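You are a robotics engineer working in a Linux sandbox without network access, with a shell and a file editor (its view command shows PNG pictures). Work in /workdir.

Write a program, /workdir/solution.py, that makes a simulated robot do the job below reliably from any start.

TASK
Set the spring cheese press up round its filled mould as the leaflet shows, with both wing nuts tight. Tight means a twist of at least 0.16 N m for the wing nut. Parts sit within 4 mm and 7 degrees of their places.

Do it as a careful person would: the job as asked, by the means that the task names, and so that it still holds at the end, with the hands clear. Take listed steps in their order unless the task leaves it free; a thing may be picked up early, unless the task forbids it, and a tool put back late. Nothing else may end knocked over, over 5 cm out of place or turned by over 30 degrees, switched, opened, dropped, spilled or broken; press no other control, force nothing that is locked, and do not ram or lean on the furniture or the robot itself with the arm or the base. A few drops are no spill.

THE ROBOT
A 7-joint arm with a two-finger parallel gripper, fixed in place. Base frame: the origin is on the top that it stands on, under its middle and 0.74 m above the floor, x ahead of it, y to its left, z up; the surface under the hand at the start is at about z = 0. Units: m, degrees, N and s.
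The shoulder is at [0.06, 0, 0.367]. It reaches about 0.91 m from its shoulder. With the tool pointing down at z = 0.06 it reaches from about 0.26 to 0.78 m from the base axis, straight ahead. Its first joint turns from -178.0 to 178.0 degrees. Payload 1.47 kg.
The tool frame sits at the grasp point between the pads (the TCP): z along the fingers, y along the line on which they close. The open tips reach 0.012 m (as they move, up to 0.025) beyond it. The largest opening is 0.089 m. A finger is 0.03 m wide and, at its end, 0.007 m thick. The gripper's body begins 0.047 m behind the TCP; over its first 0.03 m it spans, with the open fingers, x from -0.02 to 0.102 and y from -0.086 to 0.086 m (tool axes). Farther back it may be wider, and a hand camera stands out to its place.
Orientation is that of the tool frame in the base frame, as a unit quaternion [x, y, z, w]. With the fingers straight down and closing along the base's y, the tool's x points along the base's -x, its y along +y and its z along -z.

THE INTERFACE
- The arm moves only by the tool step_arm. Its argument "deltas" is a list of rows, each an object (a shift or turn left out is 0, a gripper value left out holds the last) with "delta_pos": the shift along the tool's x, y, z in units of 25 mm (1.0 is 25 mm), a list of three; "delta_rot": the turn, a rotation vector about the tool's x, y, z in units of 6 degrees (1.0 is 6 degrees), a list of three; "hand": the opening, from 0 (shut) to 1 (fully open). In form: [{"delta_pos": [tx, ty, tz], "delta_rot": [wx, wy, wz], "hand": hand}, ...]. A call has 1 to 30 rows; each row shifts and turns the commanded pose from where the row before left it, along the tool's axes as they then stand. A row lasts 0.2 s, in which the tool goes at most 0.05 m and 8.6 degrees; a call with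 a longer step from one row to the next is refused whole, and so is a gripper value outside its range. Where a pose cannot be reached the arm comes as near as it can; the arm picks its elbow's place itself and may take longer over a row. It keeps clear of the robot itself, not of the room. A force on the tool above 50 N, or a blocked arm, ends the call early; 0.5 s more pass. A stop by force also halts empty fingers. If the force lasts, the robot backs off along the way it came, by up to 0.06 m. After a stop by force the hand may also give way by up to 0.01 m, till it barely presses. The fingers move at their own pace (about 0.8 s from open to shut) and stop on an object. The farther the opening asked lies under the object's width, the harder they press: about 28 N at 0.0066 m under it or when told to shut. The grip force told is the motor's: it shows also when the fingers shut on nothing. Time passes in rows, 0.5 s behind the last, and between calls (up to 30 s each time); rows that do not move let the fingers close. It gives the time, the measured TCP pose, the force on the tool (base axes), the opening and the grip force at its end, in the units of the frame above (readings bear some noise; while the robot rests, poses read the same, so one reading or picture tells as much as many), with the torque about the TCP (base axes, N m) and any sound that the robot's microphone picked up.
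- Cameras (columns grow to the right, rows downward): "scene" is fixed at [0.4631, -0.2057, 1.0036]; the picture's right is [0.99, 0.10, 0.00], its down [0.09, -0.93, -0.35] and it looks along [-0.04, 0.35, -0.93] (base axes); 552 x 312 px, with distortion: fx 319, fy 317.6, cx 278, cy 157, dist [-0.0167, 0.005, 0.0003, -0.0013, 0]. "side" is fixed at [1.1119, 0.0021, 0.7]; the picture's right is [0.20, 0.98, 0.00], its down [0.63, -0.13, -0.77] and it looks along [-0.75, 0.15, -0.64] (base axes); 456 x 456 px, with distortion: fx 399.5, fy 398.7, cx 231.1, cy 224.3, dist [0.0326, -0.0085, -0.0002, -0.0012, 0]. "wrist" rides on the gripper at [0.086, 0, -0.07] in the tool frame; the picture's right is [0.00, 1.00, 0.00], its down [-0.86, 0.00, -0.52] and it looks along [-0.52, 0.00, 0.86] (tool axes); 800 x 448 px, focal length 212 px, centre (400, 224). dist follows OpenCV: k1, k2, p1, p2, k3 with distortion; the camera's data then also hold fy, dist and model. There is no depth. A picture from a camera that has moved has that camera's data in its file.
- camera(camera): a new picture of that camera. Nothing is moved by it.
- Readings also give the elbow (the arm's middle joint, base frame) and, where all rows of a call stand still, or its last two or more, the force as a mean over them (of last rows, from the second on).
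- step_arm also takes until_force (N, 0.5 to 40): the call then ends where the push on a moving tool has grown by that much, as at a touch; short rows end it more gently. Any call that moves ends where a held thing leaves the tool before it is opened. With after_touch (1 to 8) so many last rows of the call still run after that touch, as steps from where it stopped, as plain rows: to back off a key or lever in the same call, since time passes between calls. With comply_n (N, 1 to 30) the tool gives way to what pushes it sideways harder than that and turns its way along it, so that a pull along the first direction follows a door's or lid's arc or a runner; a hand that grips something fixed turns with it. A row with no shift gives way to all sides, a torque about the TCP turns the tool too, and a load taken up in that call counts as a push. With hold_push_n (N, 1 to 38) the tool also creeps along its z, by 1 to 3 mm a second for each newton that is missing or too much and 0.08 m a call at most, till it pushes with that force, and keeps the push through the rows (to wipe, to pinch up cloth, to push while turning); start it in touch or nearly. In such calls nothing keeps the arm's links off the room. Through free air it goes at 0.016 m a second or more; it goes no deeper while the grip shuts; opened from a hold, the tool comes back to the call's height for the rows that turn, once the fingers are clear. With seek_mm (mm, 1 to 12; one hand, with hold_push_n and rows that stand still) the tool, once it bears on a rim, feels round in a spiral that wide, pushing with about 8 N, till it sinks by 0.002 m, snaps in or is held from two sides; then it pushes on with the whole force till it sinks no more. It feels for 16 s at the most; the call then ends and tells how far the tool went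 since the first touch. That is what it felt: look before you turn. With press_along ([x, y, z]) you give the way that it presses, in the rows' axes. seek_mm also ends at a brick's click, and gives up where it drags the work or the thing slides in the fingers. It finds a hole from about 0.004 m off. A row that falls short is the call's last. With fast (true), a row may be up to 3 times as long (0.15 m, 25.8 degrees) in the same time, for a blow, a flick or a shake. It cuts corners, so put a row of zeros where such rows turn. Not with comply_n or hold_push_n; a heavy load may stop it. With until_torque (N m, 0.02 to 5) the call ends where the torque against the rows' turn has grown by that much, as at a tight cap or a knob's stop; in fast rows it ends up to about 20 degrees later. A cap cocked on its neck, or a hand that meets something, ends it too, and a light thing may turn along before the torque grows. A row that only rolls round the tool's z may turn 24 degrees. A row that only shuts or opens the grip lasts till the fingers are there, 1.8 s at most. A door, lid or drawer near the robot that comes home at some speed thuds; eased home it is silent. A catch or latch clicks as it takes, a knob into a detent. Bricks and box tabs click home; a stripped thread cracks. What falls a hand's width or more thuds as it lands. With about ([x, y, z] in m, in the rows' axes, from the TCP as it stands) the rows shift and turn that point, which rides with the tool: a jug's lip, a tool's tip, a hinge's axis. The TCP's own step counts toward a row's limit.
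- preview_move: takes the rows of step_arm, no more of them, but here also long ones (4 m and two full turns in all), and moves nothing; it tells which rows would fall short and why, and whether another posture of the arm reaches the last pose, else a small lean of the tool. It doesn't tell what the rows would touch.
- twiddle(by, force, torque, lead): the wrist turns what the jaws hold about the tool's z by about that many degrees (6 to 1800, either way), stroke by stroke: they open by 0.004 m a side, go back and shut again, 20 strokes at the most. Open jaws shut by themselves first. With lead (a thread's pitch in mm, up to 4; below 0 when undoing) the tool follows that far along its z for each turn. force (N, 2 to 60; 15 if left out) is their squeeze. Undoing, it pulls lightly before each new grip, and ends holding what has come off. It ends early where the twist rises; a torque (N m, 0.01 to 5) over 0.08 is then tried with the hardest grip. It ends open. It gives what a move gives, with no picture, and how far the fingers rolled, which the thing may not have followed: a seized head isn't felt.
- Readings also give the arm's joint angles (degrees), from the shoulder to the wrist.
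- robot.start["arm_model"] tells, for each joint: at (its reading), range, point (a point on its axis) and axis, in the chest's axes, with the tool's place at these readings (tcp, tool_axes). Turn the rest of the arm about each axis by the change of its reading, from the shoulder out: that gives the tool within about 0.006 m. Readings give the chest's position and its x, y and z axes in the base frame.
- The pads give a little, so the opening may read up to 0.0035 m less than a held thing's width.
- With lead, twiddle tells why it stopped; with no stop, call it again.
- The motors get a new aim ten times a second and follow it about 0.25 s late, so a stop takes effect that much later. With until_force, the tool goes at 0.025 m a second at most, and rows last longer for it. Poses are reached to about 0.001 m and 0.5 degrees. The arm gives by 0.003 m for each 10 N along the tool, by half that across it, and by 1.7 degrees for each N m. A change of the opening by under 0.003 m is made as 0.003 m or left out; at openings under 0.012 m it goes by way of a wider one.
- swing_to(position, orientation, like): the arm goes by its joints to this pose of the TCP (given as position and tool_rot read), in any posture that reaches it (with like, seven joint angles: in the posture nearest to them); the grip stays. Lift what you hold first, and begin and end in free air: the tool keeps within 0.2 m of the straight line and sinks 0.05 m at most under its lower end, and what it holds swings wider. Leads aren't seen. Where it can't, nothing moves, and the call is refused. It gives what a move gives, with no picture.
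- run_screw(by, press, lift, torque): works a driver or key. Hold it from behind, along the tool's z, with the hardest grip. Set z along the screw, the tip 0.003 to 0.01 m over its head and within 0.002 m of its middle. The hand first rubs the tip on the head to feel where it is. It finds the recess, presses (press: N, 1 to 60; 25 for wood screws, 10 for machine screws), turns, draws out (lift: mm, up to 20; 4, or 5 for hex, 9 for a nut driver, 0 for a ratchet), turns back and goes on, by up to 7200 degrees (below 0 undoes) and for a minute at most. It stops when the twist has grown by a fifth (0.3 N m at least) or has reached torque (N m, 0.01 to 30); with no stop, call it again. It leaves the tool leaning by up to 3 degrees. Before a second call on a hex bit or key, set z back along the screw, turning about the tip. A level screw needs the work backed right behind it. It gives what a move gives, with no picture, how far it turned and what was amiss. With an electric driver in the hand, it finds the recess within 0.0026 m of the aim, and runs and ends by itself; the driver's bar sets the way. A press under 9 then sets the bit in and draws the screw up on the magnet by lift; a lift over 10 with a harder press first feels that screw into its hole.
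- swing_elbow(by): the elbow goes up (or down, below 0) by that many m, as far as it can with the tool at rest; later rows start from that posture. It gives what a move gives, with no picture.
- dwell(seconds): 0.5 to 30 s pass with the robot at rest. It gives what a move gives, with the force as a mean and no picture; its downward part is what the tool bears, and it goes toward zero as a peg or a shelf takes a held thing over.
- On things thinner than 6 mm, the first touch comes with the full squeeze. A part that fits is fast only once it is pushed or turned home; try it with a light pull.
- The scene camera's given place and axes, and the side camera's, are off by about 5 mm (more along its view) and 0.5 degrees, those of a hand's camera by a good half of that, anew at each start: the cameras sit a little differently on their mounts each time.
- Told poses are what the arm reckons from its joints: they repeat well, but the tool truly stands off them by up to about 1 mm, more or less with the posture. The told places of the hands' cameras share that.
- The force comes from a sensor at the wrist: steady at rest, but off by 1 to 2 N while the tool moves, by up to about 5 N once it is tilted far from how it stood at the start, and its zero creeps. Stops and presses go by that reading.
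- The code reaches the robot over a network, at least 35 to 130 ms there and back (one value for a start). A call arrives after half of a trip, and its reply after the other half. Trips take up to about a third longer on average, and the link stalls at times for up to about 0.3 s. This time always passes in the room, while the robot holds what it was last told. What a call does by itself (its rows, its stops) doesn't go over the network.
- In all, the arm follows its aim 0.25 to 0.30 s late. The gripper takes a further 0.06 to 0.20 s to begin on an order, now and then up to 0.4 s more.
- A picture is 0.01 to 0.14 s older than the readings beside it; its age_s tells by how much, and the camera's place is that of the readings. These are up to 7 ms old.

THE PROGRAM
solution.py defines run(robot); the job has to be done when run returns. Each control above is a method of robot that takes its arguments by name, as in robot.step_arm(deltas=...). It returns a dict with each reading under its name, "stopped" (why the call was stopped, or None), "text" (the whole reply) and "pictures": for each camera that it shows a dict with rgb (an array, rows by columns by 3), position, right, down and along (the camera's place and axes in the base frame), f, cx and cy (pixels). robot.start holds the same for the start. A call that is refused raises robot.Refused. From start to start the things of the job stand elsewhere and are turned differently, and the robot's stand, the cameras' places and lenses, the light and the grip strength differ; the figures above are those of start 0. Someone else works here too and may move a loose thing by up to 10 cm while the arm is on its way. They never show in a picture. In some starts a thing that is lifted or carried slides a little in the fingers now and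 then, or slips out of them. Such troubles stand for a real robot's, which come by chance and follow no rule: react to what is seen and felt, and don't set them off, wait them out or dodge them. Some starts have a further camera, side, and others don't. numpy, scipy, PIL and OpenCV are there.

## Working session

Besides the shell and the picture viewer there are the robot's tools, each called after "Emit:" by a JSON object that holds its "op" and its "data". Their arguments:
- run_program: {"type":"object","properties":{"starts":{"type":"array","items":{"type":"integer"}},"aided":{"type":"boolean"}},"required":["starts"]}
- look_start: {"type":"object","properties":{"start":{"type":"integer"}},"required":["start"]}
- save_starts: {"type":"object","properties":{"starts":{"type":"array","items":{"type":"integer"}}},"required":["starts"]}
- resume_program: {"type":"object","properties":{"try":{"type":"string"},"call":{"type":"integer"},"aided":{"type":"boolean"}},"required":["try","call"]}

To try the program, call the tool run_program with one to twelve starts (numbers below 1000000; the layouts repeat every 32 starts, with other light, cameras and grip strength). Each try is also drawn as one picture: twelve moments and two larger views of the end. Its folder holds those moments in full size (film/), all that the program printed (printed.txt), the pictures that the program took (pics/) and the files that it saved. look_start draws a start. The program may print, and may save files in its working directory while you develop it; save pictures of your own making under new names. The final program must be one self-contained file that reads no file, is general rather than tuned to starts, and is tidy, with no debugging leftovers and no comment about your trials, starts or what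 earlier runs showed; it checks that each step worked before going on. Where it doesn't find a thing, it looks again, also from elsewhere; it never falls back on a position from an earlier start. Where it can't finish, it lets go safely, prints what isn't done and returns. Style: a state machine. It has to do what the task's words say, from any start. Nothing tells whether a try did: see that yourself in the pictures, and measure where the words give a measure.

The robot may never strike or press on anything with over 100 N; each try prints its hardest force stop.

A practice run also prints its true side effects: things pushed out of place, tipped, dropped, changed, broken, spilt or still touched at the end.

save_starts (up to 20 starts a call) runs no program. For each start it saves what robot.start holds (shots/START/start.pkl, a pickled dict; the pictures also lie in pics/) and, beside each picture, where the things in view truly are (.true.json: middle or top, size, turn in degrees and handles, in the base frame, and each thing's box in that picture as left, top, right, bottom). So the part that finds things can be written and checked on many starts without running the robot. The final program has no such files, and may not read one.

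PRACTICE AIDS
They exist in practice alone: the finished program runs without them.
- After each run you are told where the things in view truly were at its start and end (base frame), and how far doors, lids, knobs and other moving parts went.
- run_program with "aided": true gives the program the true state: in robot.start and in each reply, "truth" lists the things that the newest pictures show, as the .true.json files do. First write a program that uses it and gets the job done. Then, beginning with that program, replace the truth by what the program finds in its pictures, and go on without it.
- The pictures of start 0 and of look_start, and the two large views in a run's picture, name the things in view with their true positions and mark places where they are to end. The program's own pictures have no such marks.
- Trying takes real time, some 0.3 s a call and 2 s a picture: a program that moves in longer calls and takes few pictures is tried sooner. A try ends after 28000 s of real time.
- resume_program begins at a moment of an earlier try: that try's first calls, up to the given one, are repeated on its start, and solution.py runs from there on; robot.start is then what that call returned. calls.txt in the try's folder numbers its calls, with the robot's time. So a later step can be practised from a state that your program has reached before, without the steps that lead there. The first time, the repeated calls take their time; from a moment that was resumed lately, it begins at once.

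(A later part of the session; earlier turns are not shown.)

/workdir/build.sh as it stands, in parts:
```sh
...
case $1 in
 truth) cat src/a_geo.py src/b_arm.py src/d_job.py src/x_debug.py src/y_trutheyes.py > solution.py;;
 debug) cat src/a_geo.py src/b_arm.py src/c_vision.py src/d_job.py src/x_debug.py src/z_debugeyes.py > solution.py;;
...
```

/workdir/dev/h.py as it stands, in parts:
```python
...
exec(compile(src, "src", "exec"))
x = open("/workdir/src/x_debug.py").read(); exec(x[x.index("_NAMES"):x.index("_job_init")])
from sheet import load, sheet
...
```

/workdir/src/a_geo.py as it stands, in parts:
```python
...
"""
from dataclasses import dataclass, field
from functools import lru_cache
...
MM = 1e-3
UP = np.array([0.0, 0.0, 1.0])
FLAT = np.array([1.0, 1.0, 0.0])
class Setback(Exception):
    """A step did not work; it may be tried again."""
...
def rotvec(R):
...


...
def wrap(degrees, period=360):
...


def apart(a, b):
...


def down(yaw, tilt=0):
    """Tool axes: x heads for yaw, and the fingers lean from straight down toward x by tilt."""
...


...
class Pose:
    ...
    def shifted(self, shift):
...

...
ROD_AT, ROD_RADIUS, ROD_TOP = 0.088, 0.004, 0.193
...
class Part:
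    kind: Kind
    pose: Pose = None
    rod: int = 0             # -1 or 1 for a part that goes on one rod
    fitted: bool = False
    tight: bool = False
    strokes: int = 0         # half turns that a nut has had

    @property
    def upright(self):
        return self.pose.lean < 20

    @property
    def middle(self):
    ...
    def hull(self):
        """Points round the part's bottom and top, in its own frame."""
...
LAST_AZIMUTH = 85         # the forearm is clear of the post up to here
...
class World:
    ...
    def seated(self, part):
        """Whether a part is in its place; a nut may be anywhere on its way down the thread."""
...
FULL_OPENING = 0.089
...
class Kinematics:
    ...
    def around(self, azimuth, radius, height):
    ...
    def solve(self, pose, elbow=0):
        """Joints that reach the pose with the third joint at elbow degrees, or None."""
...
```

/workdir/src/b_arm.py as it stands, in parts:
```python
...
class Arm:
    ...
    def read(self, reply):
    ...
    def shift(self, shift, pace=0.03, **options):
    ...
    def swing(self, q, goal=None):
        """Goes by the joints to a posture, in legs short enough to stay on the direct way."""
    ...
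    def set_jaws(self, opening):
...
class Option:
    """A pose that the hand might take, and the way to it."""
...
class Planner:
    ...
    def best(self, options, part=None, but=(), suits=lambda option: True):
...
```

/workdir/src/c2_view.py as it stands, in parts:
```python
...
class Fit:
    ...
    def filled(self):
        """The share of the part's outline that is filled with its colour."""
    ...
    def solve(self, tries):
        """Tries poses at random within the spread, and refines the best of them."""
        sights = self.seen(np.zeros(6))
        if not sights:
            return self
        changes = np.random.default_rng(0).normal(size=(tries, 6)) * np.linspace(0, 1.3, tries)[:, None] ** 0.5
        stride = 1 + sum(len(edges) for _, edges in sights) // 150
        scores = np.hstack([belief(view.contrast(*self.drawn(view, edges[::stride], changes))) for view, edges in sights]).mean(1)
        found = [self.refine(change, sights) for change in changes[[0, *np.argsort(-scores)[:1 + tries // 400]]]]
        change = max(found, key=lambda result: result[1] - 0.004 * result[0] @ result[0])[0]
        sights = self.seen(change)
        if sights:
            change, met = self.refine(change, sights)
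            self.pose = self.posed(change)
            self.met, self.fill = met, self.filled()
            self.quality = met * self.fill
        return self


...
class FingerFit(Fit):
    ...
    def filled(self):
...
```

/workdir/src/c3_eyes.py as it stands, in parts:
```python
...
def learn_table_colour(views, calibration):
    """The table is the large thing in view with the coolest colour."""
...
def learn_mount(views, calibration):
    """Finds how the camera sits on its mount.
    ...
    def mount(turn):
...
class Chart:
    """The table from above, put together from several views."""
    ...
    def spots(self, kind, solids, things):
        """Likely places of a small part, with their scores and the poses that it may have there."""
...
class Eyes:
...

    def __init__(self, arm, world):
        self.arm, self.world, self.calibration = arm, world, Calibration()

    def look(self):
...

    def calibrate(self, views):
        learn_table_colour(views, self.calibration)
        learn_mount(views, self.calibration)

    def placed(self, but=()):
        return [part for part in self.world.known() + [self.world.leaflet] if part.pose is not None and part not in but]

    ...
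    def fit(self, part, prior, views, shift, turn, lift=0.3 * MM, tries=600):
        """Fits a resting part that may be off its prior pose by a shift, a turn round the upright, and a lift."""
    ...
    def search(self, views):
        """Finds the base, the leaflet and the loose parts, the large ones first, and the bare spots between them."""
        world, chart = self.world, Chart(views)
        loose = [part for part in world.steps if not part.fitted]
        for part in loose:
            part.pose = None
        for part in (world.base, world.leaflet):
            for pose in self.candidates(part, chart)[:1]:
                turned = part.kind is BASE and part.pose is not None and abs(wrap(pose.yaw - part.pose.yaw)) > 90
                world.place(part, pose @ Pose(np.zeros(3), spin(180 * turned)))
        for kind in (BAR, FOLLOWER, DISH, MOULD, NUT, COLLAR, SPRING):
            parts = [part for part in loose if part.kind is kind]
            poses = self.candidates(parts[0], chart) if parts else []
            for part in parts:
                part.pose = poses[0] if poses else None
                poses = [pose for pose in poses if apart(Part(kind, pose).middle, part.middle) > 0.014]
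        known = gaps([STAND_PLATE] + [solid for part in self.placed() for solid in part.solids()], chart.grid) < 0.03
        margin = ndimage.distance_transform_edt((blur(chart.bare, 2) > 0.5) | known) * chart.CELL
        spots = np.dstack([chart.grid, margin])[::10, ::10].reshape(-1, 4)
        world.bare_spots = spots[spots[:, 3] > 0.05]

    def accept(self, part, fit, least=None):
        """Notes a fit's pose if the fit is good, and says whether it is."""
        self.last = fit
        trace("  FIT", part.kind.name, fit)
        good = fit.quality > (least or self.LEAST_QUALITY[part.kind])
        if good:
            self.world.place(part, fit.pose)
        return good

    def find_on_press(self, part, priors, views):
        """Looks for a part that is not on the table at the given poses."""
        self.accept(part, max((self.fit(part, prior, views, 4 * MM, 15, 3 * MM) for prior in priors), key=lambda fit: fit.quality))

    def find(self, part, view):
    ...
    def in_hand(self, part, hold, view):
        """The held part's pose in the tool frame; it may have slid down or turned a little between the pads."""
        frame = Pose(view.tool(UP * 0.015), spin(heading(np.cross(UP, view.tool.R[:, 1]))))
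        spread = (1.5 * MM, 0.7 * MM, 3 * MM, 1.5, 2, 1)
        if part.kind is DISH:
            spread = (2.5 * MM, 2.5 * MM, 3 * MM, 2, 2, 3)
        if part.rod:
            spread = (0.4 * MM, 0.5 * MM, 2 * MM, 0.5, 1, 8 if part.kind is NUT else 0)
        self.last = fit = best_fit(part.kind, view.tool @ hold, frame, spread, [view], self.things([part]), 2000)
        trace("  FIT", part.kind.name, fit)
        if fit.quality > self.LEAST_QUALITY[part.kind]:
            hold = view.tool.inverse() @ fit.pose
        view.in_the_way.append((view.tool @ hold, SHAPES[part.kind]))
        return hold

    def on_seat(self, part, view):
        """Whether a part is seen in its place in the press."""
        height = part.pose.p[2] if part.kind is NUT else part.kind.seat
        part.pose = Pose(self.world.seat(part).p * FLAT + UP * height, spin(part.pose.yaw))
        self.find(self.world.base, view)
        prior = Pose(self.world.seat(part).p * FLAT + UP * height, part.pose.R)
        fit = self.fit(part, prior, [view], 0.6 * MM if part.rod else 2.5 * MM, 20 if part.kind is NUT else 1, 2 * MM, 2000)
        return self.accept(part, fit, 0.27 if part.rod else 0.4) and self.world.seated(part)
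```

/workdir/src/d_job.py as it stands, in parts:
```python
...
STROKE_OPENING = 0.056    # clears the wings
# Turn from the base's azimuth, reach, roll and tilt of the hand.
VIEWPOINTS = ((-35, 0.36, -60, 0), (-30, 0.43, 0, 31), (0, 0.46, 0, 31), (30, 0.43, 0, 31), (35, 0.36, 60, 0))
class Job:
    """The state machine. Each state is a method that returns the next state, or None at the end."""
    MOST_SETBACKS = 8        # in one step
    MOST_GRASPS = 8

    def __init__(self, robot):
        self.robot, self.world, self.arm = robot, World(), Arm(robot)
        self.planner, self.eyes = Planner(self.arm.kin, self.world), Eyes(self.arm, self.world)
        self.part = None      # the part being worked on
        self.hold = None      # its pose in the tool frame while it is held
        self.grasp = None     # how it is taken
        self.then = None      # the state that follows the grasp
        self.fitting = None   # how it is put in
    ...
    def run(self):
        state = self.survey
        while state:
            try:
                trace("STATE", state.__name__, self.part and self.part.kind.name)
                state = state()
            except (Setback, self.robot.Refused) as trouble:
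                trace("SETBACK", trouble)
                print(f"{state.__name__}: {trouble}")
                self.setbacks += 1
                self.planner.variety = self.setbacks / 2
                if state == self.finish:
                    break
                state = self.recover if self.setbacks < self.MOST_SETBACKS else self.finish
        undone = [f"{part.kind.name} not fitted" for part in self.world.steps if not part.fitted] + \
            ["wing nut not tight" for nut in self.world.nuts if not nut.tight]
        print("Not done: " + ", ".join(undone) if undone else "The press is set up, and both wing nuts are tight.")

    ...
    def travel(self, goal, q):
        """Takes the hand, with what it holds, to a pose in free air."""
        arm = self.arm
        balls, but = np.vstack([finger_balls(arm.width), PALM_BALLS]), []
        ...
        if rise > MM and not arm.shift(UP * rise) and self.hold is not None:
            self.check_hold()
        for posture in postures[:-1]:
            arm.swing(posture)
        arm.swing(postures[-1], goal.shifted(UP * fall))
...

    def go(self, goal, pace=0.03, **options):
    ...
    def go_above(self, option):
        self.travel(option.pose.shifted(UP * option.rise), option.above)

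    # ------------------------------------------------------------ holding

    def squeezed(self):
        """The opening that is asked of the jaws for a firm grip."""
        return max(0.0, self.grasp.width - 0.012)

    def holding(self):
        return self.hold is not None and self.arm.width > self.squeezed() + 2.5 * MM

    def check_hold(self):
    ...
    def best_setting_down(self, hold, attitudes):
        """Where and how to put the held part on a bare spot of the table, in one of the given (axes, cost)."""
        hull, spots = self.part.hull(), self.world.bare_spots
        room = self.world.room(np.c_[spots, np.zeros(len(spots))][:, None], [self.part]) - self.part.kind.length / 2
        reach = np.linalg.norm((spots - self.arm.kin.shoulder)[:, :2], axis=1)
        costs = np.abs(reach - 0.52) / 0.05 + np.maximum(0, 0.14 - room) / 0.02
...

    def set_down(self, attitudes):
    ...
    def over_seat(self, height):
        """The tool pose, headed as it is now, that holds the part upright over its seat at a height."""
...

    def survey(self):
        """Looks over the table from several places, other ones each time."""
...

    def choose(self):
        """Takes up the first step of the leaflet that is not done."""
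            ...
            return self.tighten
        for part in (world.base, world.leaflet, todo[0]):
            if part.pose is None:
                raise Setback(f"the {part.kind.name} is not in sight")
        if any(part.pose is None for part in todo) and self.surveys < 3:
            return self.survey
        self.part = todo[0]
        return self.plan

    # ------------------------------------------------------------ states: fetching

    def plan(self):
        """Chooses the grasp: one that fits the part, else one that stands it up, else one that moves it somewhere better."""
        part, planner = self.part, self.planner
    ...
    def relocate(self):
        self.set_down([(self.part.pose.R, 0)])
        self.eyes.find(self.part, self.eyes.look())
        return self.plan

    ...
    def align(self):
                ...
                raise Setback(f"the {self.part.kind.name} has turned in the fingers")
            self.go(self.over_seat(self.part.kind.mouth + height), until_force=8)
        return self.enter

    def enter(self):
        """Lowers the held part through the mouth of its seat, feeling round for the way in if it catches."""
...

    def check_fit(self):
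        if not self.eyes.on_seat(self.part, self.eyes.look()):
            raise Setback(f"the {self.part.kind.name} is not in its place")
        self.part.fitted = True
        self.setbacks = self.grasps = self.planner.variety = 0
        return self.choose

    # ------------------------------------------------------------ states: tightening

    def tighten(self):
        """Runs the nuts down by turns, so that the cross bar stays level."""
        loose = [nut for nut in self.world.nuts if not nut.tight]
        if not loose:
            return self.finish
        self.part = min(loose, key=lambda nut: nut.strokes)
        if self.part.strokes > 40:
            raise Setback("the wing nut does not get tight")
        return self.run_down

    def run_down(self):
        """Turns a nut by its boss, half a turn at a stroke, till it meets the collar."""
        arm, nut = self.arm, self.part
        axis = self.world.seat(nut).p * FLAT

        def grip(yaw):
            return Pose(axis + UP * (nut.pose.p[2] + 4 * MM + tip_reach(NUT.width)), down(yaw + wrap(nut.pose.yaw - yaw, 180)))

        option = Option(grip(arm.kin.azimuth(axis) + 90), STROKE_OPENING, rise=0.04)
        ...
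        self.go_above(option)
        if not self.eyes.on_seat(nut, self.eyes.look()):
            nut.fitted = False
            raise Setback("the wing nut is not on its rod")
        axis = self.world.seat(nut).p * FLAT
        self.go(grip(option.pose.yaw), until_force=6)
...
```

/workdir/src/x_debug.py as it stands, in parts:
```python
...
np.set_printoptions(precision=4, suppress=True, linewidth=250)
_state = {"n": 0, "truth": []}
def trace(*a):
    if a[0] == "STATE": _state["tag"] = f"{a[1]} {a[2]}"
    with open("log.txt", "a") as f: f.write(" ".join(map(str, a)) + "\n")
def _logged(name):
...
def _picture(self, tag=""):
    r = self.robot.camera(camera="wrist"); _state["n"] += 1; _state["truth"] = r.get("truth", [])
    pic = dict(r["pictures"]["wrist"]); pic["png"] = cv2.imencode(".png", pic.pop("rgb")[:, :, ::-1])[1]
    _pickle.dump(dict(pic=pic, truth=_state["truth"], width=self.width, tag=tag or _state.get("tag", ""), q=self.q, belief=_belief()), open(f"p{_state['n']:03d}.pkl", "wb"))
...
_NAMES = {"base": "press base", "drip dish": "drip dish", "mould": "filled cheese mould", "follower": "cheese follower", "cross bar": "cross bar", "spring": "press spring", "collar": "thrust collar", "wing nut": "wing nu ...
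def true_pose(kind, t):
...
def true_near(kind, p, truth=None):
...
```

```bash
cd /workdir && cp -r src /tmp/src_backup_0135 && python3 - <<'E'
import re
p='src/d_job.py'; s=open(p).read()
s=s.replace('''        state = self.survey
        while state:''','''        state = self.look_round
        while state:''')
s=s.replace("except (Setback, self.robot.Refused) as trouble:","except (Setback, self.robot.Refused, ValueError, cv2.error) as trouble:")
a=s.index("    def survey(self):"); b=s.index("    def choose(self):")
s=s[:a]+'''    def look_round(self):
        """Finds the base and the leaflet, from above everything and close to the robot."""
        arm, kin, world = self.arm, self.arm.kin, self.world
        arm.set_jaws(FULL_OPENING)
        arm.shift(UP * max(0, LOOKOUT - arm.pose.p[2]))
        views, start = [self.eyes.look()], kin.azimuth(arm.pose.p)
        middle = np.clip(start, -25, 25) + (0, 15, -15)[self.setbacks % 3]
        for turn in (-45, 0, 45)[::1 if start < middle else -1]:
            pose = Pose(kin.around(middle + turn, 0.36, LOOKOUT), down(middle + turn, 31))
            q = kin.solve(pose)
            if q is not None:
                arm.swing(q, pose)
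                views.append(self.eyes.look())
        self.eyes.search(views)
        for part in (world.base, world.leaflet):
            if part.pose is None:
                raise Setback(f"the {part.kind.name} is not in sight")
        return self.survey

    def survey(self):
        """Looks over the table from several places round the base, other ones each time."""
        arm, kin = self.arm, self.arm.kin
        arm.set_jaws(FULL_OPENING)
        views, middle = [self.eyes.look()], kin.azimuth(self.world.base.pose.p)
        aside = (0, 1, -1)[self.surveys % 3]
        self.surveys += 1
        for turn, reach, roll, tilt in VIEWPOINTS[::1 if kin.azimuth(arm.pose.p) < middle else -1]:
            azimuth = min(middle + turn + 12 * aside, LAST_AZIMUTH)
            axes = down(azimuth + roll + 25 * aside, tilt)
            views += self.look_from([Option(Pose(kin.around(azimuth, reach - less, 0.31), axes), FULL_OPENING, less / 0.04, rise=0)
                                     for less in 0.02 * abs(aside) + np.array([0, 0.04, 0.08])])
        self.eyes.search(views)
        return self.choose

'''+s[b:]
s=s.replace('''        for part in (world.base, world.leaflet, todo[0]):
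            if part.pose is None:
                raise Setback(f"the {part.kind.name} is not in sight")
        if any(part.pose is None for part in todo) and self.surveys < 3:
            return self.survey
        self.part = todo[0]
        return self.plan
''','''        self.part = todo[0]
        if self.part.pose is None:
            return self.inspect
        if any(part.pose is None for part in todo) and self.surveys < 3:
            return self.survey
        return self.plan
''')
open(p,'w').write(s)
E
```

```text
(no output)
```

```bash
cd /workdir && python3 - <<'E'
p='src/d_job.py'; s=open(p).read()
def rep(a,b):
    global s
    assert s.count(a)==1,(s.count(a),a)
    s=s.replace(a,b)
rep('''# Turn from the base's azimuth''','''LOOKOUT = 0.33            # a height at which the hand is above everything on the table
# Turn from the base's azimuth''')
rep('''    MOST_SETBACKS = 8        # in one step
''','''    MOST_SETBACKS = 8        # in one step
    MOST_STATES = 500
''')
rep('''        while state:
            try:
''','''        for count in itertools.count():
            if state is None:
                break
            try:
''')
rep('''                state = self.recover if self.setbacks < self.MOST_SETBACKS else self.finish
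''','''                state = self.recover if self.setbacks < self.MOST_SETBACKS and count < self.MOST_STATES else self.finish
''')
rep('''        self.travel(option.pose.shifted(UP * option.rise), option.above)
''','''        self.travel(option.pose.shifted(UP * option.rise), option.above)

    def look_from(self, options):
        """A list with the view from the best of the options; it is empty if none of them is within reach."""
        option = self.planner.best(options)
        if option is None:
            return []
        self.go_above(option)
        return [self.eyes.look()]
''')
rep('''        hull, spots = self.part.hull(), self.world.bare_spots
        room = self.world.room(np.c_[spots, np.zeros(len(spots))][:, None], [self.part]) - self.part.kind.length / 2
''','''        hull, spots, margins = self.part.hull(), self.world.bare_spots[:, :3], self.world.bare_spots[:, 3]
        room = np.minimum(self.world.room(np.c_[spots, 0 * margins][:, None], [self.part]), margins) - self.part.kind.length / 2
''')
rep('''        self.check_hold()
            view, before = self.eyes.look(), base.pose
''','''        self.check_hold()
            view, before = self.eyes.look(), base.pose
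''') if False else None
rep('''            self.go(self.over_seat(self.part.kind.mouth + height), until_force=8)
        return self.enter
''','''            self.go(self.over_seat(self.part.kind.mouth + height), until_force=8)
            self.part.at_press = self.arm.pose @ self.hold
        return self.enter
''')
rep('''    def check_fit(self):
        if not self.eyes.on_seat(self.part, self.eyes.look()):
            raise Setback(f"the {self.part.kind.name} is not in its place")
        self.part.fitted = True
        self.setbacks = self.grasps = self.planner.variety = 0
        return self.choose
''','''    def check_fit(self):
        self.part.at_press = self.part.pose
        return self.note_fit if self.eyes.on_seat(self.part, self.eyes.look()) else self.inspect

    def inspect(self):
        """Looks for the part on the press, from several sides. If it is there but not in its place, it is taken again."""
        part, seat, views = self.part, self.world.seat(self.part), []
        if part.at_press is not None:
            self.arm.set_jaws(FULL_OPENING)
            for side in self.random.uniform(0, 120) + np.array([0, 120, 240]):
                part.pose = part.at_press
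                poses = [(Pose(seat.p * FLAT + UP * (ROD_TOP + 0.045), down(side + turn, tilt)), (abs(turn) + abs(tilt)) / 20)
                         for turn in (0, -30, 30) for tilt in (0, -20, 20)]
                for view in self.look_from([Option(pose, FULL_OPENING, cost, rise=0) for pose, cost in poses]):
                    if self.eyes.on_seat(part, view):
                        return self.note_fit
                    views.append(view)
        if views and self.eyes.find_on_press(part, [part.at_press, seat], views):
            return self.note_fit if self.world.seated(part) else self.plan
        part.pose = None
        raise Setback(f"the {part.kind.name} is not in sight")

    def note_fit(self):
        self.part.fitted = True
        self.setbacks = self.grasps = self.planner.variety = 0
        return self.choose
''')
s=s.replace("self.random.uniform","self.planner.random.uniform")
rep('''        if not self.eyes.on_seat(nut, self.eyes.look()):
            nut.fitted = False
            raise Setback("the wing nut is not on its rod")
''','''        nut.at_press = nut.pose
        if not self.eyes.on_seat(nut, self.eyes.look()):
            nut.pose = nut.at_press
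            if self.setbacks > 1:
                nut.fitted = False
                raise Setback("the wing nut is not seen on its rod")
''')
rep('''            self.set_down([(self.part.pose.R, 0)])
        return self.survey
''','''            self.set_down([(self.part.pose.R, 0)])
        return self.survey if self.world.base.pose and self.world.leaflet.pose else self.look_round
''')
open(p,'w').write(s)

p='src/a_geo.py'; s=open(p).read()
rep('''from dataclasses import''','''import itertools
from dataclasses import''')
rep('''    fitted: bool = False
''','''    at_press: Pose = None    # where it last was, once it has been brought to the press
    fitted: bool = False
''')
open(p,'w').write(s)

p='src/c3_eyes.py'; s=open(p).read()
rep('''    def calibrate(self, views):
        learn_table_colour(views, self.calibration)
        learn_mount(views, self.calibration)

''','')
rep('''        world, chart = self.world, Chart(views)
''','''        learn_table_colour(views, self.calibration)
        learn_mount(views, self.calibration)
        trace("  MOUNT", self.calibration.mount.p * 1e3, np.degrees(rotvec(self.calibration.mount.R)), self.calibration.warmth, self.calibration.light)
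        world, chart = self.world, Chart(views)
''')
rep('''            for part in parts:
                part.pose''','''            for part in reversed(parts):    # if one of a pair is missing, it is the one that was last in the hand
                part.pose''')
rep('''        """Looks for a part that is not on the table at the given poses."""
        self.accept(part, max((self.fit(part, prior, views, 4 * MM, 15, 3 * MM) for prior in priors), key=lambda fit: fit.quality))
''','''        """Whether a part is seen near one of the given poses."""
        fits = [self.fit(part, prior, views, 4 * MM, 15, 3 * MM) for prior in priors]
        return self.accept(part, max(fits, key=lambda fit: fit.quality), self.LEAST_ON_PRESS[bool(part.rod)])
''')
rep('''        return self.accept(part, fit, 0.27 if part.rod else 0.4) and''','''        return self.accept(part, fit, self.LEAST_ON_PRESS[bool(part.rod)]) and''')
rep('''
    def __init__(self, arm, world):
        self.arm, self.world, self.calibration''','''    LEAST_ON_PRESS = (0.4, 0.27)    # for the large parts, and for those on a rod

    def __init__(self, arm, world):
        self.arm, self.world, self.calibration''')
rep('''        world.bare_spots = spots[spots[:, 3] > 0.05]
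''','''        world.bare_spots = spots[spots[:, 3] > 0.05]
        trace("  FOUND", world)
''')
rep('''        self.last = fit
        trace("  FIT"''','''        trace("  FIT"''')
rep("self.last = fit = best_fit","fit = best_fit")
rep('''        trace("  FIT", part.kind.name, fit)
        if fit.quality > self.LEAST''','''        trace("  HAND", part.kind.name, fit)
        if fit.quality > self.LEAST''')
open(p,'w').write(s)

p='src/c2_view.py'; s=open(p).read()
rep('''            self.met, self.fill = met, self.filled()
            self.quality = met * self.fill
''','''            self.quality = met * self.filled()
''')
open(p,'w').write(s)

p='src/x_debug.py'; s=open(p).read()
rep('''def trace(*a):
''','''def _err(kind, pose):
    t = true_near(kind, pose(UP * kind.height / 2), _state["truth"] + _state["old"] * (not any(t["name"] == _NAMES[kind.name] for t in _state["truth"]))) if _state["truth"] else None
    if not t: return f"at {np.round(pose(UP * kind.height / 2), 4)} yaw {pose.yaw:.0f} lean {pose.lean:.0f}"
    b = true_pose(kind, t); mid = UP * kind.height / 2
    return f"err {np.round((pose(mid) - b(mid)) * 1e3, 1)} yaw {0 if kind.is_round and pose.lean < 45 else wrap(pose.yaw - b.yaw, 180):.1f} lean {pose.lean:.0f}/{t['tilt']}"
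def _text(x):
    if isinstance(x, Fit): return f"q {x.quality:.2f} " + _err(x.kind, x.pose)
    if isinstance(x, World):
        keep = _state["truth"]; _state["truth"] = _state["old"]
        out = "".join(f"\\n    {p.kind.name} " + (_err(p.kind, p.pose) if p.pose else "NONE") for p in [x.base, x.leaflet] + x.steps if not p.fitted)
        _state["truth"] = keep; return out
    return str(x)
def trace(*a):
''')
rep('''" ".join(map(str, a))''','''" ".join(map(_text, a))''')
rep('''_state = {"n": 0, "truth": []}''','''_state = {"n": 0, "truth": [], "old": []}''')
rep('''    pic = dict(r["pictures"]''','''    if _state["n"] == 1: trace("KEYS", list(r), list(r["pictures"]["wrist"]))
    if _state.get("tag", "").split()[0] not in ("survey", "look_round") or _state.get("prev", "") != _state.get("tag"): _state["old"] = []
    _state["prev"] = _state.get("tag")
    for t in _state["truth"]: _state["old"] = [o for o in _state["old"] if not (o["name"] == t["name"] and apart(o["centre"], t["centre"]) < 0.01)] + [t]
    pic = dict(r["pictures"]''')
open(p,'w').write(s)
E
cat > build.sh <<'E'
#!/bin/bash
cd /workdir
ALL="src/a_geo.py src/b_arm.py src/c1_shapes.py src/c2_view.py src/c3_eyes.py src/d_job.py"
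case $1 in
 debug) cat $ALL src/x_debug.py > solution.py;;
 final) cat $ALL | grep -v '^ *trace(' > solution.py;;
esac
python3 -m py_compile solution.py
E
./build.sh debug && python3 -c "import solution"; rm src/y_trutheyes.py; cp solution.py /tmp/sol_debug1.py
```

```text
(no output)
```

Emit:
{"op": "run_program", "data": {"starts": [0,9], "aided": true}}

```text
start 0: the program ran to its end; ended at 518 s after 351 calls; force stops 0; side effects: none; picture: runs/019_start0/film.png
truly, at the start (base frame, m): press base middle [0.367, 0.312, 0.096], turned -88.0 degrees; drip dish middle [0.193, 0.119, 0.01], turned 16.0 degrees; filled cheese mould middle [0.135, 0.369, 0.036], turned -176.0 degrees; cheese follower middle [0.628, 0.33, 0.022], turned 28.0 degrees; cross bar middle [0.399, 0.145, 0.009], turned 6.0 degrees; press spring middle [0.579, 0.409, 0.014], turned 105.0 degrees; thrust collar middle [0.469, 0.046, 0.005], turned -141.0 degrees; press spring middle [0.493, 0.198, 0.014], turned -140.0 degrees; thrust collar middle [0.698, 0.19, 0.005], turned -28.0 degrees; wing nut middle [0.567, 0.064, 0.008], turned -16.0 degrees; wing nut middle [0.499, 0.351, 0.008], turned 73.0 degrees; cheese press leaflet middle [0.431, 0.562, 0.133], turned 0.0 degrees
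truly, at the end (base frame, m): press base middle [0.366, 0.312, 0.096], turned -87.0 degrees; drip dish middle [0.367, 0.312, 0.042], turned -1.0 degrees; filled cheese mould middle [0.367, 0.311, 0.071], turned 142.0 degrees; cheese follower middle [0.367, 0.311, 0.103], turned 30.0 degrees; cross bar middle [0.366, 0.311, 0.134], turned 93.0 degrees; press spring middle [0.37, 0.224, 0.157], turned 71.0 degrees; thrust collar middle [0.362, 0.399, 0.175], turned -139.0 degrees; press spring middle [0.362, 0.4, 0.157], turned -155.0 degrees; thrust collar middle [0.37, 0.224, 0.175], turned -58.0 degrees; wing nut middle [0.363, 0.4, 0.196], turned 55.0 degrees; wing nut middle [0.37, 0.224, 0.198], turned 62.0 degrees; cheese press leaflet middle [0.431, 0.562, 0.133], turned 0.0 degrees
run_down: there is no clear way for the arm
survey: there is no clear way for the arm
survey: there is no clear way for the arm
survey: there is no clear way for the arm
survey: there is no clear way for the arm
survey: there is no clear way for the arm
survey: there is no clear way for the arm
survey: there is no clear way for the arm
Not done: wing nut not tight, wing nut not tight

start 9: the program ran to its end; ended at 14 s after 33 calls; force stops 0; side effects: none; picture: runs/019_start9/film.png
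truly, at the start (base frame, m): press base middle [0.338, -0.095, 0.096], turned -39.0 degrees; drip dish middle [0.094, -0.185, 0.01], turned -47.0 degrees; filled cheese mould middle [0.209, 0.064, 0.036], turned -156.0 degrees; cheese follower middle [0.648, -0.26, 0.022], turned 130.0 degrees; cross bar middle [0.125, -0.306, 0.009], turned -134.0 degrees; press spring middle [0.484, -0.247, 0.014], turned -160.0 degrees; thrust collar middle [0.218, -0.352, 0.005], turned -166.0 degrees; press spring middle [0.503, -0.177, 0.014], turned -17.0 degrees; thrust collar middle [0.401, -0.251, 0.005], turned 79.0 degrees; wing nut middle [0.421, -0.379, 0.008], turned 30.0 degrees; wing nut middle [0.438, -0.29, 0.008], turned -33.0 degrees
truly, at the end (base frame, m): press base middle [0.338, -0.095, 0.096], turned -39.0 degrees; drip dish middle [0.094, -0.185, 0.01], turned -47.0 degrees; filled cheese mould middle [0.209, 0.064, 0.036], turned -156.0 degrees; cheese follower middle [0.648, -0.26, 0.022], turned 130.0 degrees; cross bar middle [0.125, -0.306, 0.009], turned -134.0 degrees; press spring middle [0.484, -0.247, 0.014], turned -160.0 degrees; thrust collar middle [0.218, -0.352, 0.005], turned -166.0 degrees; press spring middle [0.503, -0.177, 0.014], turned -17.0 degrees; thrust collar middle [0.401, -0.251, 0.005], turned 79.0 degrees; wing nut middle [0.421, -0.379, 0.008], turned 30.0 degrees; wing nut middle [0.438, -0.29, 0.008], turned -33.0 degrees
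look_round: it found no way there; nothing moved
look_round: it found no way there; nothing moved
look_round: it found no way there; nothing moved
look_round: it found no way there; nothing moved
look_round: it found no way there; nothing moved
look_round: it found no way there; nothing moved
look_round: it found no way there; nothing moved
look_round: it found no way there; nothing moved
Not done: drip dish not fitted, mould not fitted, follower not fitted, cross bar not fitted, spring not fitted, spring not fitted, collar not fitted, collar not fitted, wing nut not fitted, wing nut not fitted, wing nut not tight, wing nut not tight
```

```bash
cd /workdir && cut -c1-200 runs/019_start9/log.txt | head -30; echo; grep -v "follow\|set_jaws\|swing\|SNUG\|PIC" runs/019_start0/log.txt | cut -c1-170 | head -230
```

```text
STATE look_round None
  0.8 set_jaws p [ 0.2576 -0.2827  0.2892] e [0. 0. 0.] [0. 0. 0.] F [-0.2  0.1 -0.2] T [-0.01 -0.03  0.  ] w 0.0887 [-59 -22   4 145   2  57 124]   
  1.8 follow p [ 0.2574 -0.2823  0.3305] e [-0.2  0.4  0.5] [-0.1 -0.1  0. ] F [ 0.4 -0.1 -0.3] T [ 0.    0.04 -0.01] w 0.0887 [-59 -25   4 140   2  64 123]   
KEYS ['stopped', 'text', 'taken', 'truth', 'pictures'] ['position', 'right', 'down', 'along', 'f', 'cx', 'cy', 'age_s', 'rgb']
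  PIC 1 
  1.8 swing p [ 0.2574 -0.2823  0.3305] e [-0.2  0.4  0.5] [-0.1 -0.1  0. ] F [ 0.4 -0.1 -0.3] T [ 0.    0.04 -0.01] w 0.0887 [-59 -25   4 140   2  64 123]   
SETBACK it found no way there; nothing moved
STATE recover None
STATE look_round None
  2.7 set_jaws p [ 0.2575 -0.2823  0.3302] e [-0.1  0.4  0.2] [0. 0. 0.] F [-0.1 -0.1 -0.1] T [ 0.02 -0.03 -0.01] w 0.0887 [-59 -24   4 140   2  64 124]   
  3.5 follow p [ 0.2575 -0.2823  0.3302] e [-0.1  0.4  0.2] [0. 0. 0.] F [0.2 0.  0. ] T [ 0.    0.01 -0.01] w 0.0887 [-59 -24   4 140   2  64 124]   
  PIC 2 
  3.5 swing p [ 0.2575 -0.2823  0.3302] e [-0.1  0.4  0.2] [0. 0. 0.] F [0.2 0.  0. ] T [ 0.    0.01 -0.01] w 0.0887 [-59 -24   4 140   2  64 124]   
SETBACK it found no way there; nothing moved
STATE recover None
STATE look_round None
  4.3 set_jaws p [ 0.2575 -0.2823  0.3302] e [-0.1  0.4  0.2] [0. 0. 0.] F [ 0.  -0.3  0.3] T [ 0.04 -0.01 -0.01] w 0.0887 [-59 -24   4 140   2  64 124]   
  5.1 follow p [ 0.2575 -0.2823  0.3302] e [-0.1  0.4  0.2] [0. 0. 0.] F [ 0.  -0.3  0.3] T [ 0.04 -0.02 -0.02] w 0.0887 [-59 -24   4 140   2  64 124]   
  PIC 3 
  5.1 swing p [ 0.2575 -0.2823  0.3302] e [-0.1  0.4  0.2] [0. 0. 0.] F [ 0.  -0.3  0.3] T [ 0.04 -0.02 -0.02] w 0.0887 [-59 -24   4 140   2  64 124]   
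SETBACK it found no way there; nothing moved
STATE recover None
STATE look_round None
  6.0 set_jaws p [ 0.2575 -0.2823  0.3302] e [-0.1  0.4  0.2] [0. 0. 0.] F [ 0.  -0.3  0. ] T [ 0.04 -0.01 -0.02] w 0.0887 [-59 -24   4 140   2  64 124]   
  6.8 follow p [ 0.2575 -0.2823  0.3302] e [-0.1  0.4  0.2] [0. 0. 0.] F [-0.1 -0.2  0.1] T [ 0.03 -0.03 -0.02] w 0.0887 [-59 -24   4 140   2  64 124]   
  PIC 4 
  6.8 swing p [ 0.2575 -0.2823  0.3302] e [-0.1  0.4  0.2] [0. 0. 0.] F [-0.1 -0.2  0.1] T [ 0.03 -0.03 -0.02] w 0.0887 [-59 -24   4 140   2  64 124]   
SETBACK it found no way there; nothing moved
STATE recover None
STATE look_round None

STATE look_round None
KEYS ['stopped', 'text', 'taken', 'truth', 'pictures'] ['position', 'right', 'down', 'along', 'f', 'cx', 'cy', 'age_s', 'rgb']
  MOUNT [ 2.7583  2.6925 -0.9931] [-0.2643  0.3157 -0.0589] -0.06499999999999961 4.4707046
  CANDIDATES base [0.5, 0.13, 0.04, 0.05, 0.04]
  CANDIDATES leaflet [0.33, 0.03, 0.02, 0.02, 0.01]
  CANDIDATES cross bar [0.57, 0.01, 0.11, 0.12, 0.01]
  CANDIDATES drip dish [0.39, 0.16, 0.13, 0.07, 0.0]
  CANDIDATES mould [0.41, 0.17, 0.07, 0.04, 0.04]
  CANDIDATES wing nut [0.46, 0.43, 0.1, 0.04, 0.03, 0.04]
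  CANDIDATES collar [0.55, 0.52, 0.08, 0.1, 0.08, 0.03]
  CANDIDATES spring [0.3, 0.28, 0.13, 0.05, 0.03, 0.05]
  FOUND 
    base err [-1.5 -1.3 -0.1] yaw 0.4 lean 0/0
    leaflet err [-0.8 -0.7  0.3] yaw 0.2 lean 0/0
    drip dish err [-1.7  1.8 -0.1] yaw 0.0 lean 0/0
    mould err [-0.2 -0.5  0. ] yaw 0.0 lean 0/0
    cross bar err [-2.4  0.3 -0.1] yaw -0.5 lean 0/0
    spring err [-3.5 -0.7 -0. ] yaw 0.0 lean 0/0
    spring err [-2.5 -1.3  0. ] yaw 0.0 lean 0/0
    collar err [-2.1  0.2 -0.6] yaw 0.0 lean 0/0
    collar err [-3.  -0.5 -0.7] yaw 0.0 lean 0/0
    wing nut err [-2.8  0.3 -0. ] yaw 4.6 lean 90/90
    wing nut err [-3.2 -0.4 -0.1] yaw -0.9 lean 90/90
STATE survey None
  MOUNT [ 3.5416  1.2452 -1.108 ] [-0.4293  0.2787 -0.1074] -0.06499999999999961 4.530704
  CANDIDATES base [0.49, 0.1, 0.03, 0.03, 0.03]
  CANDIDATES leaflet [0.35, 0.03, 0.04, 0.01, 0.01]
  CANDIDATES cross bar [0.59, 0.05, 0.19, 0.01, 0.12]
  CANDIDATES drip dish [0.37, 0.1, 0.09, 0.01, 0.03]
  CANDIDATES mould [0.45, 0.09, 0.03, 0.03, 0.03]
  CANDIDATES wing nut [0.45, 0.48, 0.04, 0.06, 0.03, 0.03]
  CANDIDATES collar [0.62, 0.6, 0.23, 0.11, 0.05, 0.06]
  CANDIDATES spring [0.35, 0.32, 0.08, 0.03, 0.1, 0.01]
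  FOUND 
    base err [-1.2 -0.6 -0.1] yaw 0.4 lean 0/0
    leaflet err [ 0.2 -0.7  0.2] yaw 0.1 lean 0/0
    drip dish err [-2.1  1.5 -0.1] yaw 0.0 lean 0/0
    mould err [-0.6 -0.6  0.1] yaw 0.0 lean 0/0
    cross bar err [-1.9 -0.2 -0. ] yaw -0.4 lean 0/0
    spring err [-2.3  0.4 -0.1] yaw 0.0 lean 0/0
    spring err [-1.4 -0.7  0. ] yaw 0.0 lean 0/0
    collar err [-1.7 -0.2 -0.5] yaw 0.0 lean 0/0
    collar err [-2.5 -0.6 -0.7] yaw 0.0 lean 0/0
    wing nut err [-1.9  0.2 -0. ] yaw 1.8 lean 90/90
    wing nut err [-2.8 -0.1  0. ] yaw 0.8 lean 90/90
STATE choose None
STATE plan drip dish
STATE pick drip dish
  FIT drip dish q 0.51 err [-0.7 -0.3 -0.3] yaw 0.0 lean 0/0
  FIT drip dish q 0.45 err [-0.6 -0.3 -0.4] yaw 0.0 lean 0/0
STATE carry drip dish
STATE align drip dish
  HAND drip dish q 0.43 err [-0.5 -0.  -1.2] yaw 0.0 lean 5/5
  FIT base q 0.48 err [-1.3 -1.4 -0.4] yaw 0.2 lean 0/0
  HAND drip dish q 0.47 err [-0.9 -0.9 -1.2] yaw 0.0 lean 0/0
  FIT base q 0.38 err [-0.7 -0.1 -0.1] yaw 1.1 lean 0/0
STATE enter drip dish
LOWER 0 0 [0.3667 0.3122 0.0348] [-0.2  0.3 -0.8]
STATE lower drip dish
STATE check_fit drip dish
  FIT base q 0.56 err [-1.  -1.  -0.5] yaw 0.1 lean 0/0
  FIT drip dish q 0.54 err [-1.  -1.  -0.5] yaw 0.0 lean 0/0
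STATE note_fit drip dish
STATE choose drip dish
STATE plan mould
STATE pick mould
  FIT mould q 0.65 err [ 0.6 -0.  -0. ] yaw 0.0 lean 0/0
  FIT mould q 0.68 err [ 0.8 -0.1 -0.3] yaw 0.0 lean 0/0
STATE carry mould
STATE align mould
  HAND mould q 0.59 err [-0.1 -0.5 -1.2] yaw 0.0 lean 0/0
  FIT base q 0.56 err [-0.3 -0.9 -0.2] yaw 0.5 lean 0/0
  HAND mould q 0.58 err [ 0.2 -0.8 -1. ] yaw 0.0 lean 0/0
  FIT base q 0.49 err [ 0.4 -1.3 -0.9] yaw 0.3 lean 0/0
STATE enter mould
LOWER 0 0 [0.3674 0.3107 0.0349] [-0.3  0.1 -3.7]
STATE lower mould
STATE check_fit mould
  FIT base q 0.59 err [-0.3 -0.7 -0.2] yaw 0.4 lean 0/0
  FIT mould q 0.57 err [-0.1 -0.7  0.9] yaw 0.0 lean 1/0
STATE note_fit mould
STATE choose mould
  FIT base q 0.56 err [-0.  -1.1 -0.4] yaw 0.3 lean 0/0
  FIT base q 0.53 err [ 0.  -1.1 -0.6] yaw 0.3 lean 0/0
LOWER 0 0 [0.3668 0.3103 0.1003] [ 0.2  0.1 -0.9]
  FIT base q 0.57 err [ 0.2 -1.  -0.4] yaw 0.3 lean 0/0
STATE plan cross bar
STATE pick cross bar
  FIT cross bar q 0.68 err [-1.4 -0.8 -0.1] yaw -0.5 lean 0/0
  FIT cross bar q 0.69 err [-0.7 -0.8 -0.1] yaw -0.5 lean 0/0
STATE carry cross bar
STATE align cross bar
  HAND cross bar q 0.68 err [-1.  -0.  -1.2] yaw 0.2 lean 0/0
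  FIT base q 0.56 err [-0.8 -0.  -0.2] yaw 0.5 lean 0/0
  HAND cross bar q 0.69 err [-0.9 -0.  -1.8] yaw -0.3 lean 0/0
  FIT base q 0.56 err [-0.8  0.1 -0.2] yaw 0.5 lean 0/0
STATE enter cross bar
LOWER 0 0 [0.3661 0.3121 0.1861] [ 0.   0.3 -0.8]
STATE lower cross bar
STATE check_fit cross bar
  FIT base q 0.55 err [-0.7  0.4 -0.2] yaw 0.7 lean 0/0
  FIT cross bar q 0.65 err [-0.6  0.4 -0.5] yaw -0.2 lean 0/0
STATE note_fit cross bar
STATE choose cross bar
STATE plan spring
STATE pick spring
  FIT spring q 0.40 err [-1.8 -0.7 -0. ] yaw 0.0 lean 0/0
  FIT spring q 0.38 err [ 0.7 -0.5 -0. ] yaw 0.0 lean 0/0
STATE carry spring
STATE align spring
  HAND spring q 0.38 err [ 1.1 -1.1  1.3] yaw 0.0 lean 1/0
  FIT base q 0.49 err [-0.4 -0.9 -0.1] yaw 0.7 lean 0/0
  HAND spring q 0.42 err [ 1.4 -1.7  3.3] yaw 0.0 lean 1/1
  FIT base q 0.52 err [-0.2 -0.8 -0.2] yaw 0.5 lean 0/0
STATE enter spring
LOWER 0 0 [0.3633 0.3999 0.1958] [-0.3 -0.1  0.8]
LOWER 1.3 0.0 [0.3643 0.3979 0.186 ] [-0.1  0.1 -0.3]
STATE lower spring
STATE check_fit spring
  FIT base q 0.48 err [-0.4 -0.6 -0.2] yaw 0.5 lean 0/0
  FIT spring q 0.39 err [-0.  -0.3 -0.3] yaw 0.0 lean 1/0
STATE note_fit spring
STATE choose spring
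STATE plan spring
STATE pick spring
  FIT spring q 0.47 err [-0.5 -0.5  0. ] yaw 0.0 lean 0/0
  FIT spring q 0.42 err [-0.5  0.4  0. ] yaw 0.0 lean 0/0
STATE carry spring
STATE align spring
  HAND spring q 0.37 err [ 0.2 -0.9  0.6] yaw 0.0 lean 1/1
  FIT base q 0.44 err [-0.7 -0.7 -0.2] yaw 0.5 lean 0/0
  HAND spring q 0.36 err [ 0.8 -1.1  0.4] yaw 0.0 lean 1/1
  FIT base q 0.42 err [-0.9 -1.2 -0.2] yaw 0.6 lean 0/0
STATE enter spring
LOWER 0 0 [0.3708 0.2232 0.1864] [-0.1  0.5 -0.6]
STATE lower spring
STATE check_fit spring
  FIT base q 0.44 err [-0.6 -1.1 -0.3] yaw 0.3 lean 0/0
  FIT spring q 0.38 err [-0.7 -0.5 -1.6] yaw 0.0 lean 2/0
STATE note_fit spring
STATE choose spring
STATE plan collar
STATE pick collar
  FIT collar q 0.67 err [-0.3 -0.8 -0.5] yaw 0.0 lean 0/0
  FIT collar q 0.69 err [-0.  -0.8 -0.6] yaw 0.0 lean 0/0
STATE carry collar
STATE align collar
  HAND collar q 0.48 err [-0.4 -1.4 -1.5] yaw 0.0 lean 0/0
  FIT base q 0.45 err [-0.4 -1.  -0.2] yaw 0.5 lean 0/0
  HAND collar q 0.48 err [-0.3 -1.  -0.9] yaw 0.0 lean 0/0
  FIT base q 0.50 err [-0.8 -0.9 -0.1] yaw 0.7 lean 0/0
STATE enter collar
LOWER 0 0 [0.3621 0.3986 0.1866] [ 0.1  0.5 -0.3]
STATE lower collar
STATE check_fit collar
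  FIT base q 0.50 err [-0.5 -1.  -0.2] yaw 0.5 lean 0/0
  FIT collar q 0.51 err [-0.8 -0.5 -0.7] yaw 0.0 lean 1/0
STATE note_fit collar
STATE choose collar
STATE plan collar
STATE pick collar
  FIT collar q 0.69 err [ 0.  -0.5 -0.5] yaw 0.0 lean 0/0
  FIT collar q 0.71 err [ 0.4 -0.5 -0.5] yaw 0.0 lean 0/0
STATE carry collar
STATE align collar
  HAND collar q 0.48 err [-0.1 -0.8 -1.5] yaw 0.0 lean 0/0
  FIT base q 0.44 err [-0.7 -1.2 -0.2] yaw 0.5 lean 0/0
  HAND collar q 0.43 err [-0.5 -0.4 -1.8] yaw 0.0 lean 0/0
  FIT base q 0.46 err [-0.9 -0.9 -0.2] yaw 0.4 lean 0/0
STATE enter collar
LOWER 0 0 [0.3699 0.2233 0.1855] [-0.3  0.  -0.2]
STATE lower collar
STATE check_fit collar
  FIT base q 0.47 err [-0.6 -1.1 -0.2] yaw 0.4 lean 0/0
  FIT collar q 0.54 err [-1.  -0.8 -1. ] yaw 0.0 lean 1/0
STATE note_fit collar
STATE choose collar
STATE plan wing nut
STATE pick wing nut
  FIT wing nut q 0.49 err [-1.5 -1.  -0. ] yaw 0.3 lean 90/90
  FIT wing nut q 0.52 err [-1.4 -1.4 -0. ] yaw 0.3 lean 90/90
STATE stand_up wing nut
  FIT wing nut q 0.46 err [-0.7 -0.2 -0.5] yaw 0.0 lean 0/0
STATE plan wing nut
STATE pick wing nut
  FIT wing nut q 0.59 err [-1.3 -1.1 -0.5] yaw 0.6 lean 0/0
  FIT wing nut q 0.55 err [-1.1 -1.3 -0.5] yaw 1.2 lean 0/0
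STATE carry wing nut
STATE align wing nut
  HAND wing nut q 0.48 err [ 1.  -1.2 -1.6] yaw -0.4 lean 0/0
  FIT base q 0.48 err [-0.4 -0.8 -0.2] yaw 0.7 lean 0/0
  HAND wing nut q 0.45 err [ 1.1 -1.4 -1.4] yaw 0.0 lean 0/1
  FIT base q 0.49 err [-0.3 -1.1 -0.2] yaw 0.5 lean 0/0
STATE enter wing nut
LOWER 0 0 [0.3632 0.3987 0.1877] [ 2.6  1.2 -0.8]
STATE start_thread wing nut
STATE check_fit wing nut
  FIT base q 0.46 err [-2.2 -1.6 -0.3] yaw -0.6 lean 0/0
  FIT wing nut q 0.52 err [-1.9 -1.4 -1.1] yaw 0.4 lean 1/0
STATE note_fit wing nut
STATE choose wing nut
STATE plan wing nut
STATE pick wing nut
  FIT wing nut q 0.43 err [-1.1 -0.3 -0. ] yaw -2.2 lean 90/90
  FIT wing nut q 0.51 err [-0.3 -1.   0. ] yaw 0.6 lean 90/90
STATE stand_up wing nut
  FIT wing nut q 0.50 err [-0.9 -0.5 -0.5] yaw 0.3 lean 0/0
STATE plan wing nut
STATE pick wing nut
  FIT wing nut q 0.54 err [-1.7 -1.2 -0.5] yaw -0.8 lean 0/0
  FIT wing nut q 0.54 err [-1.4 -1.8 -0.6] yaw 1.0 lean 0/0
STATE carry wing nut
STATE align wing nut
  HAND wing nut q 0.46 err [ 0.6 -0.4 -1. ] yaw 0.4 lean 1/0
  FIT base q 0.50 err [-1.2 -1.  -0.2] yaw -0.4 lean 0/0
  HAND wing nut q 0.45 err [ 0.6 -0.8 -0.9] yaw 0.1 lean 1/0
  FIT base q 0.50 err [-1.2 -0.8 -0.2] yaw -0.4 lean 0/0
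STATE enter wing nut
LOWER 0 0 [0.3704 0.2237 0.1872] [ 2.3 -0.3 -0.5]
STATE start_thread wing nut
STATE check_fit wing nut
  FIT base q 0.50 err [-1.5 -0.6 -0.2] yaw 0.6 lean 0/0
  FIT wing nut q 0.53 err [-1.7 -0.8 -2.1] yaw -0.3 lean 0/0
STATE note_fit wing nut
STATE choose wing nut
STATE tighten wing nut
STATE run_down wing nut
  FIT base q 0.53 err [-0.1 -0.9 -0.2] yaw 0.5 lean 0/0
  FIT wing nut q 0.47 err [-0.7 -1.  -2.4] yaw -0.2 lean 1/0
STROKE 1 [-0.03 -0.09  0.02] [ 2.4  1.9 -0.2] 0.016 False 180
```

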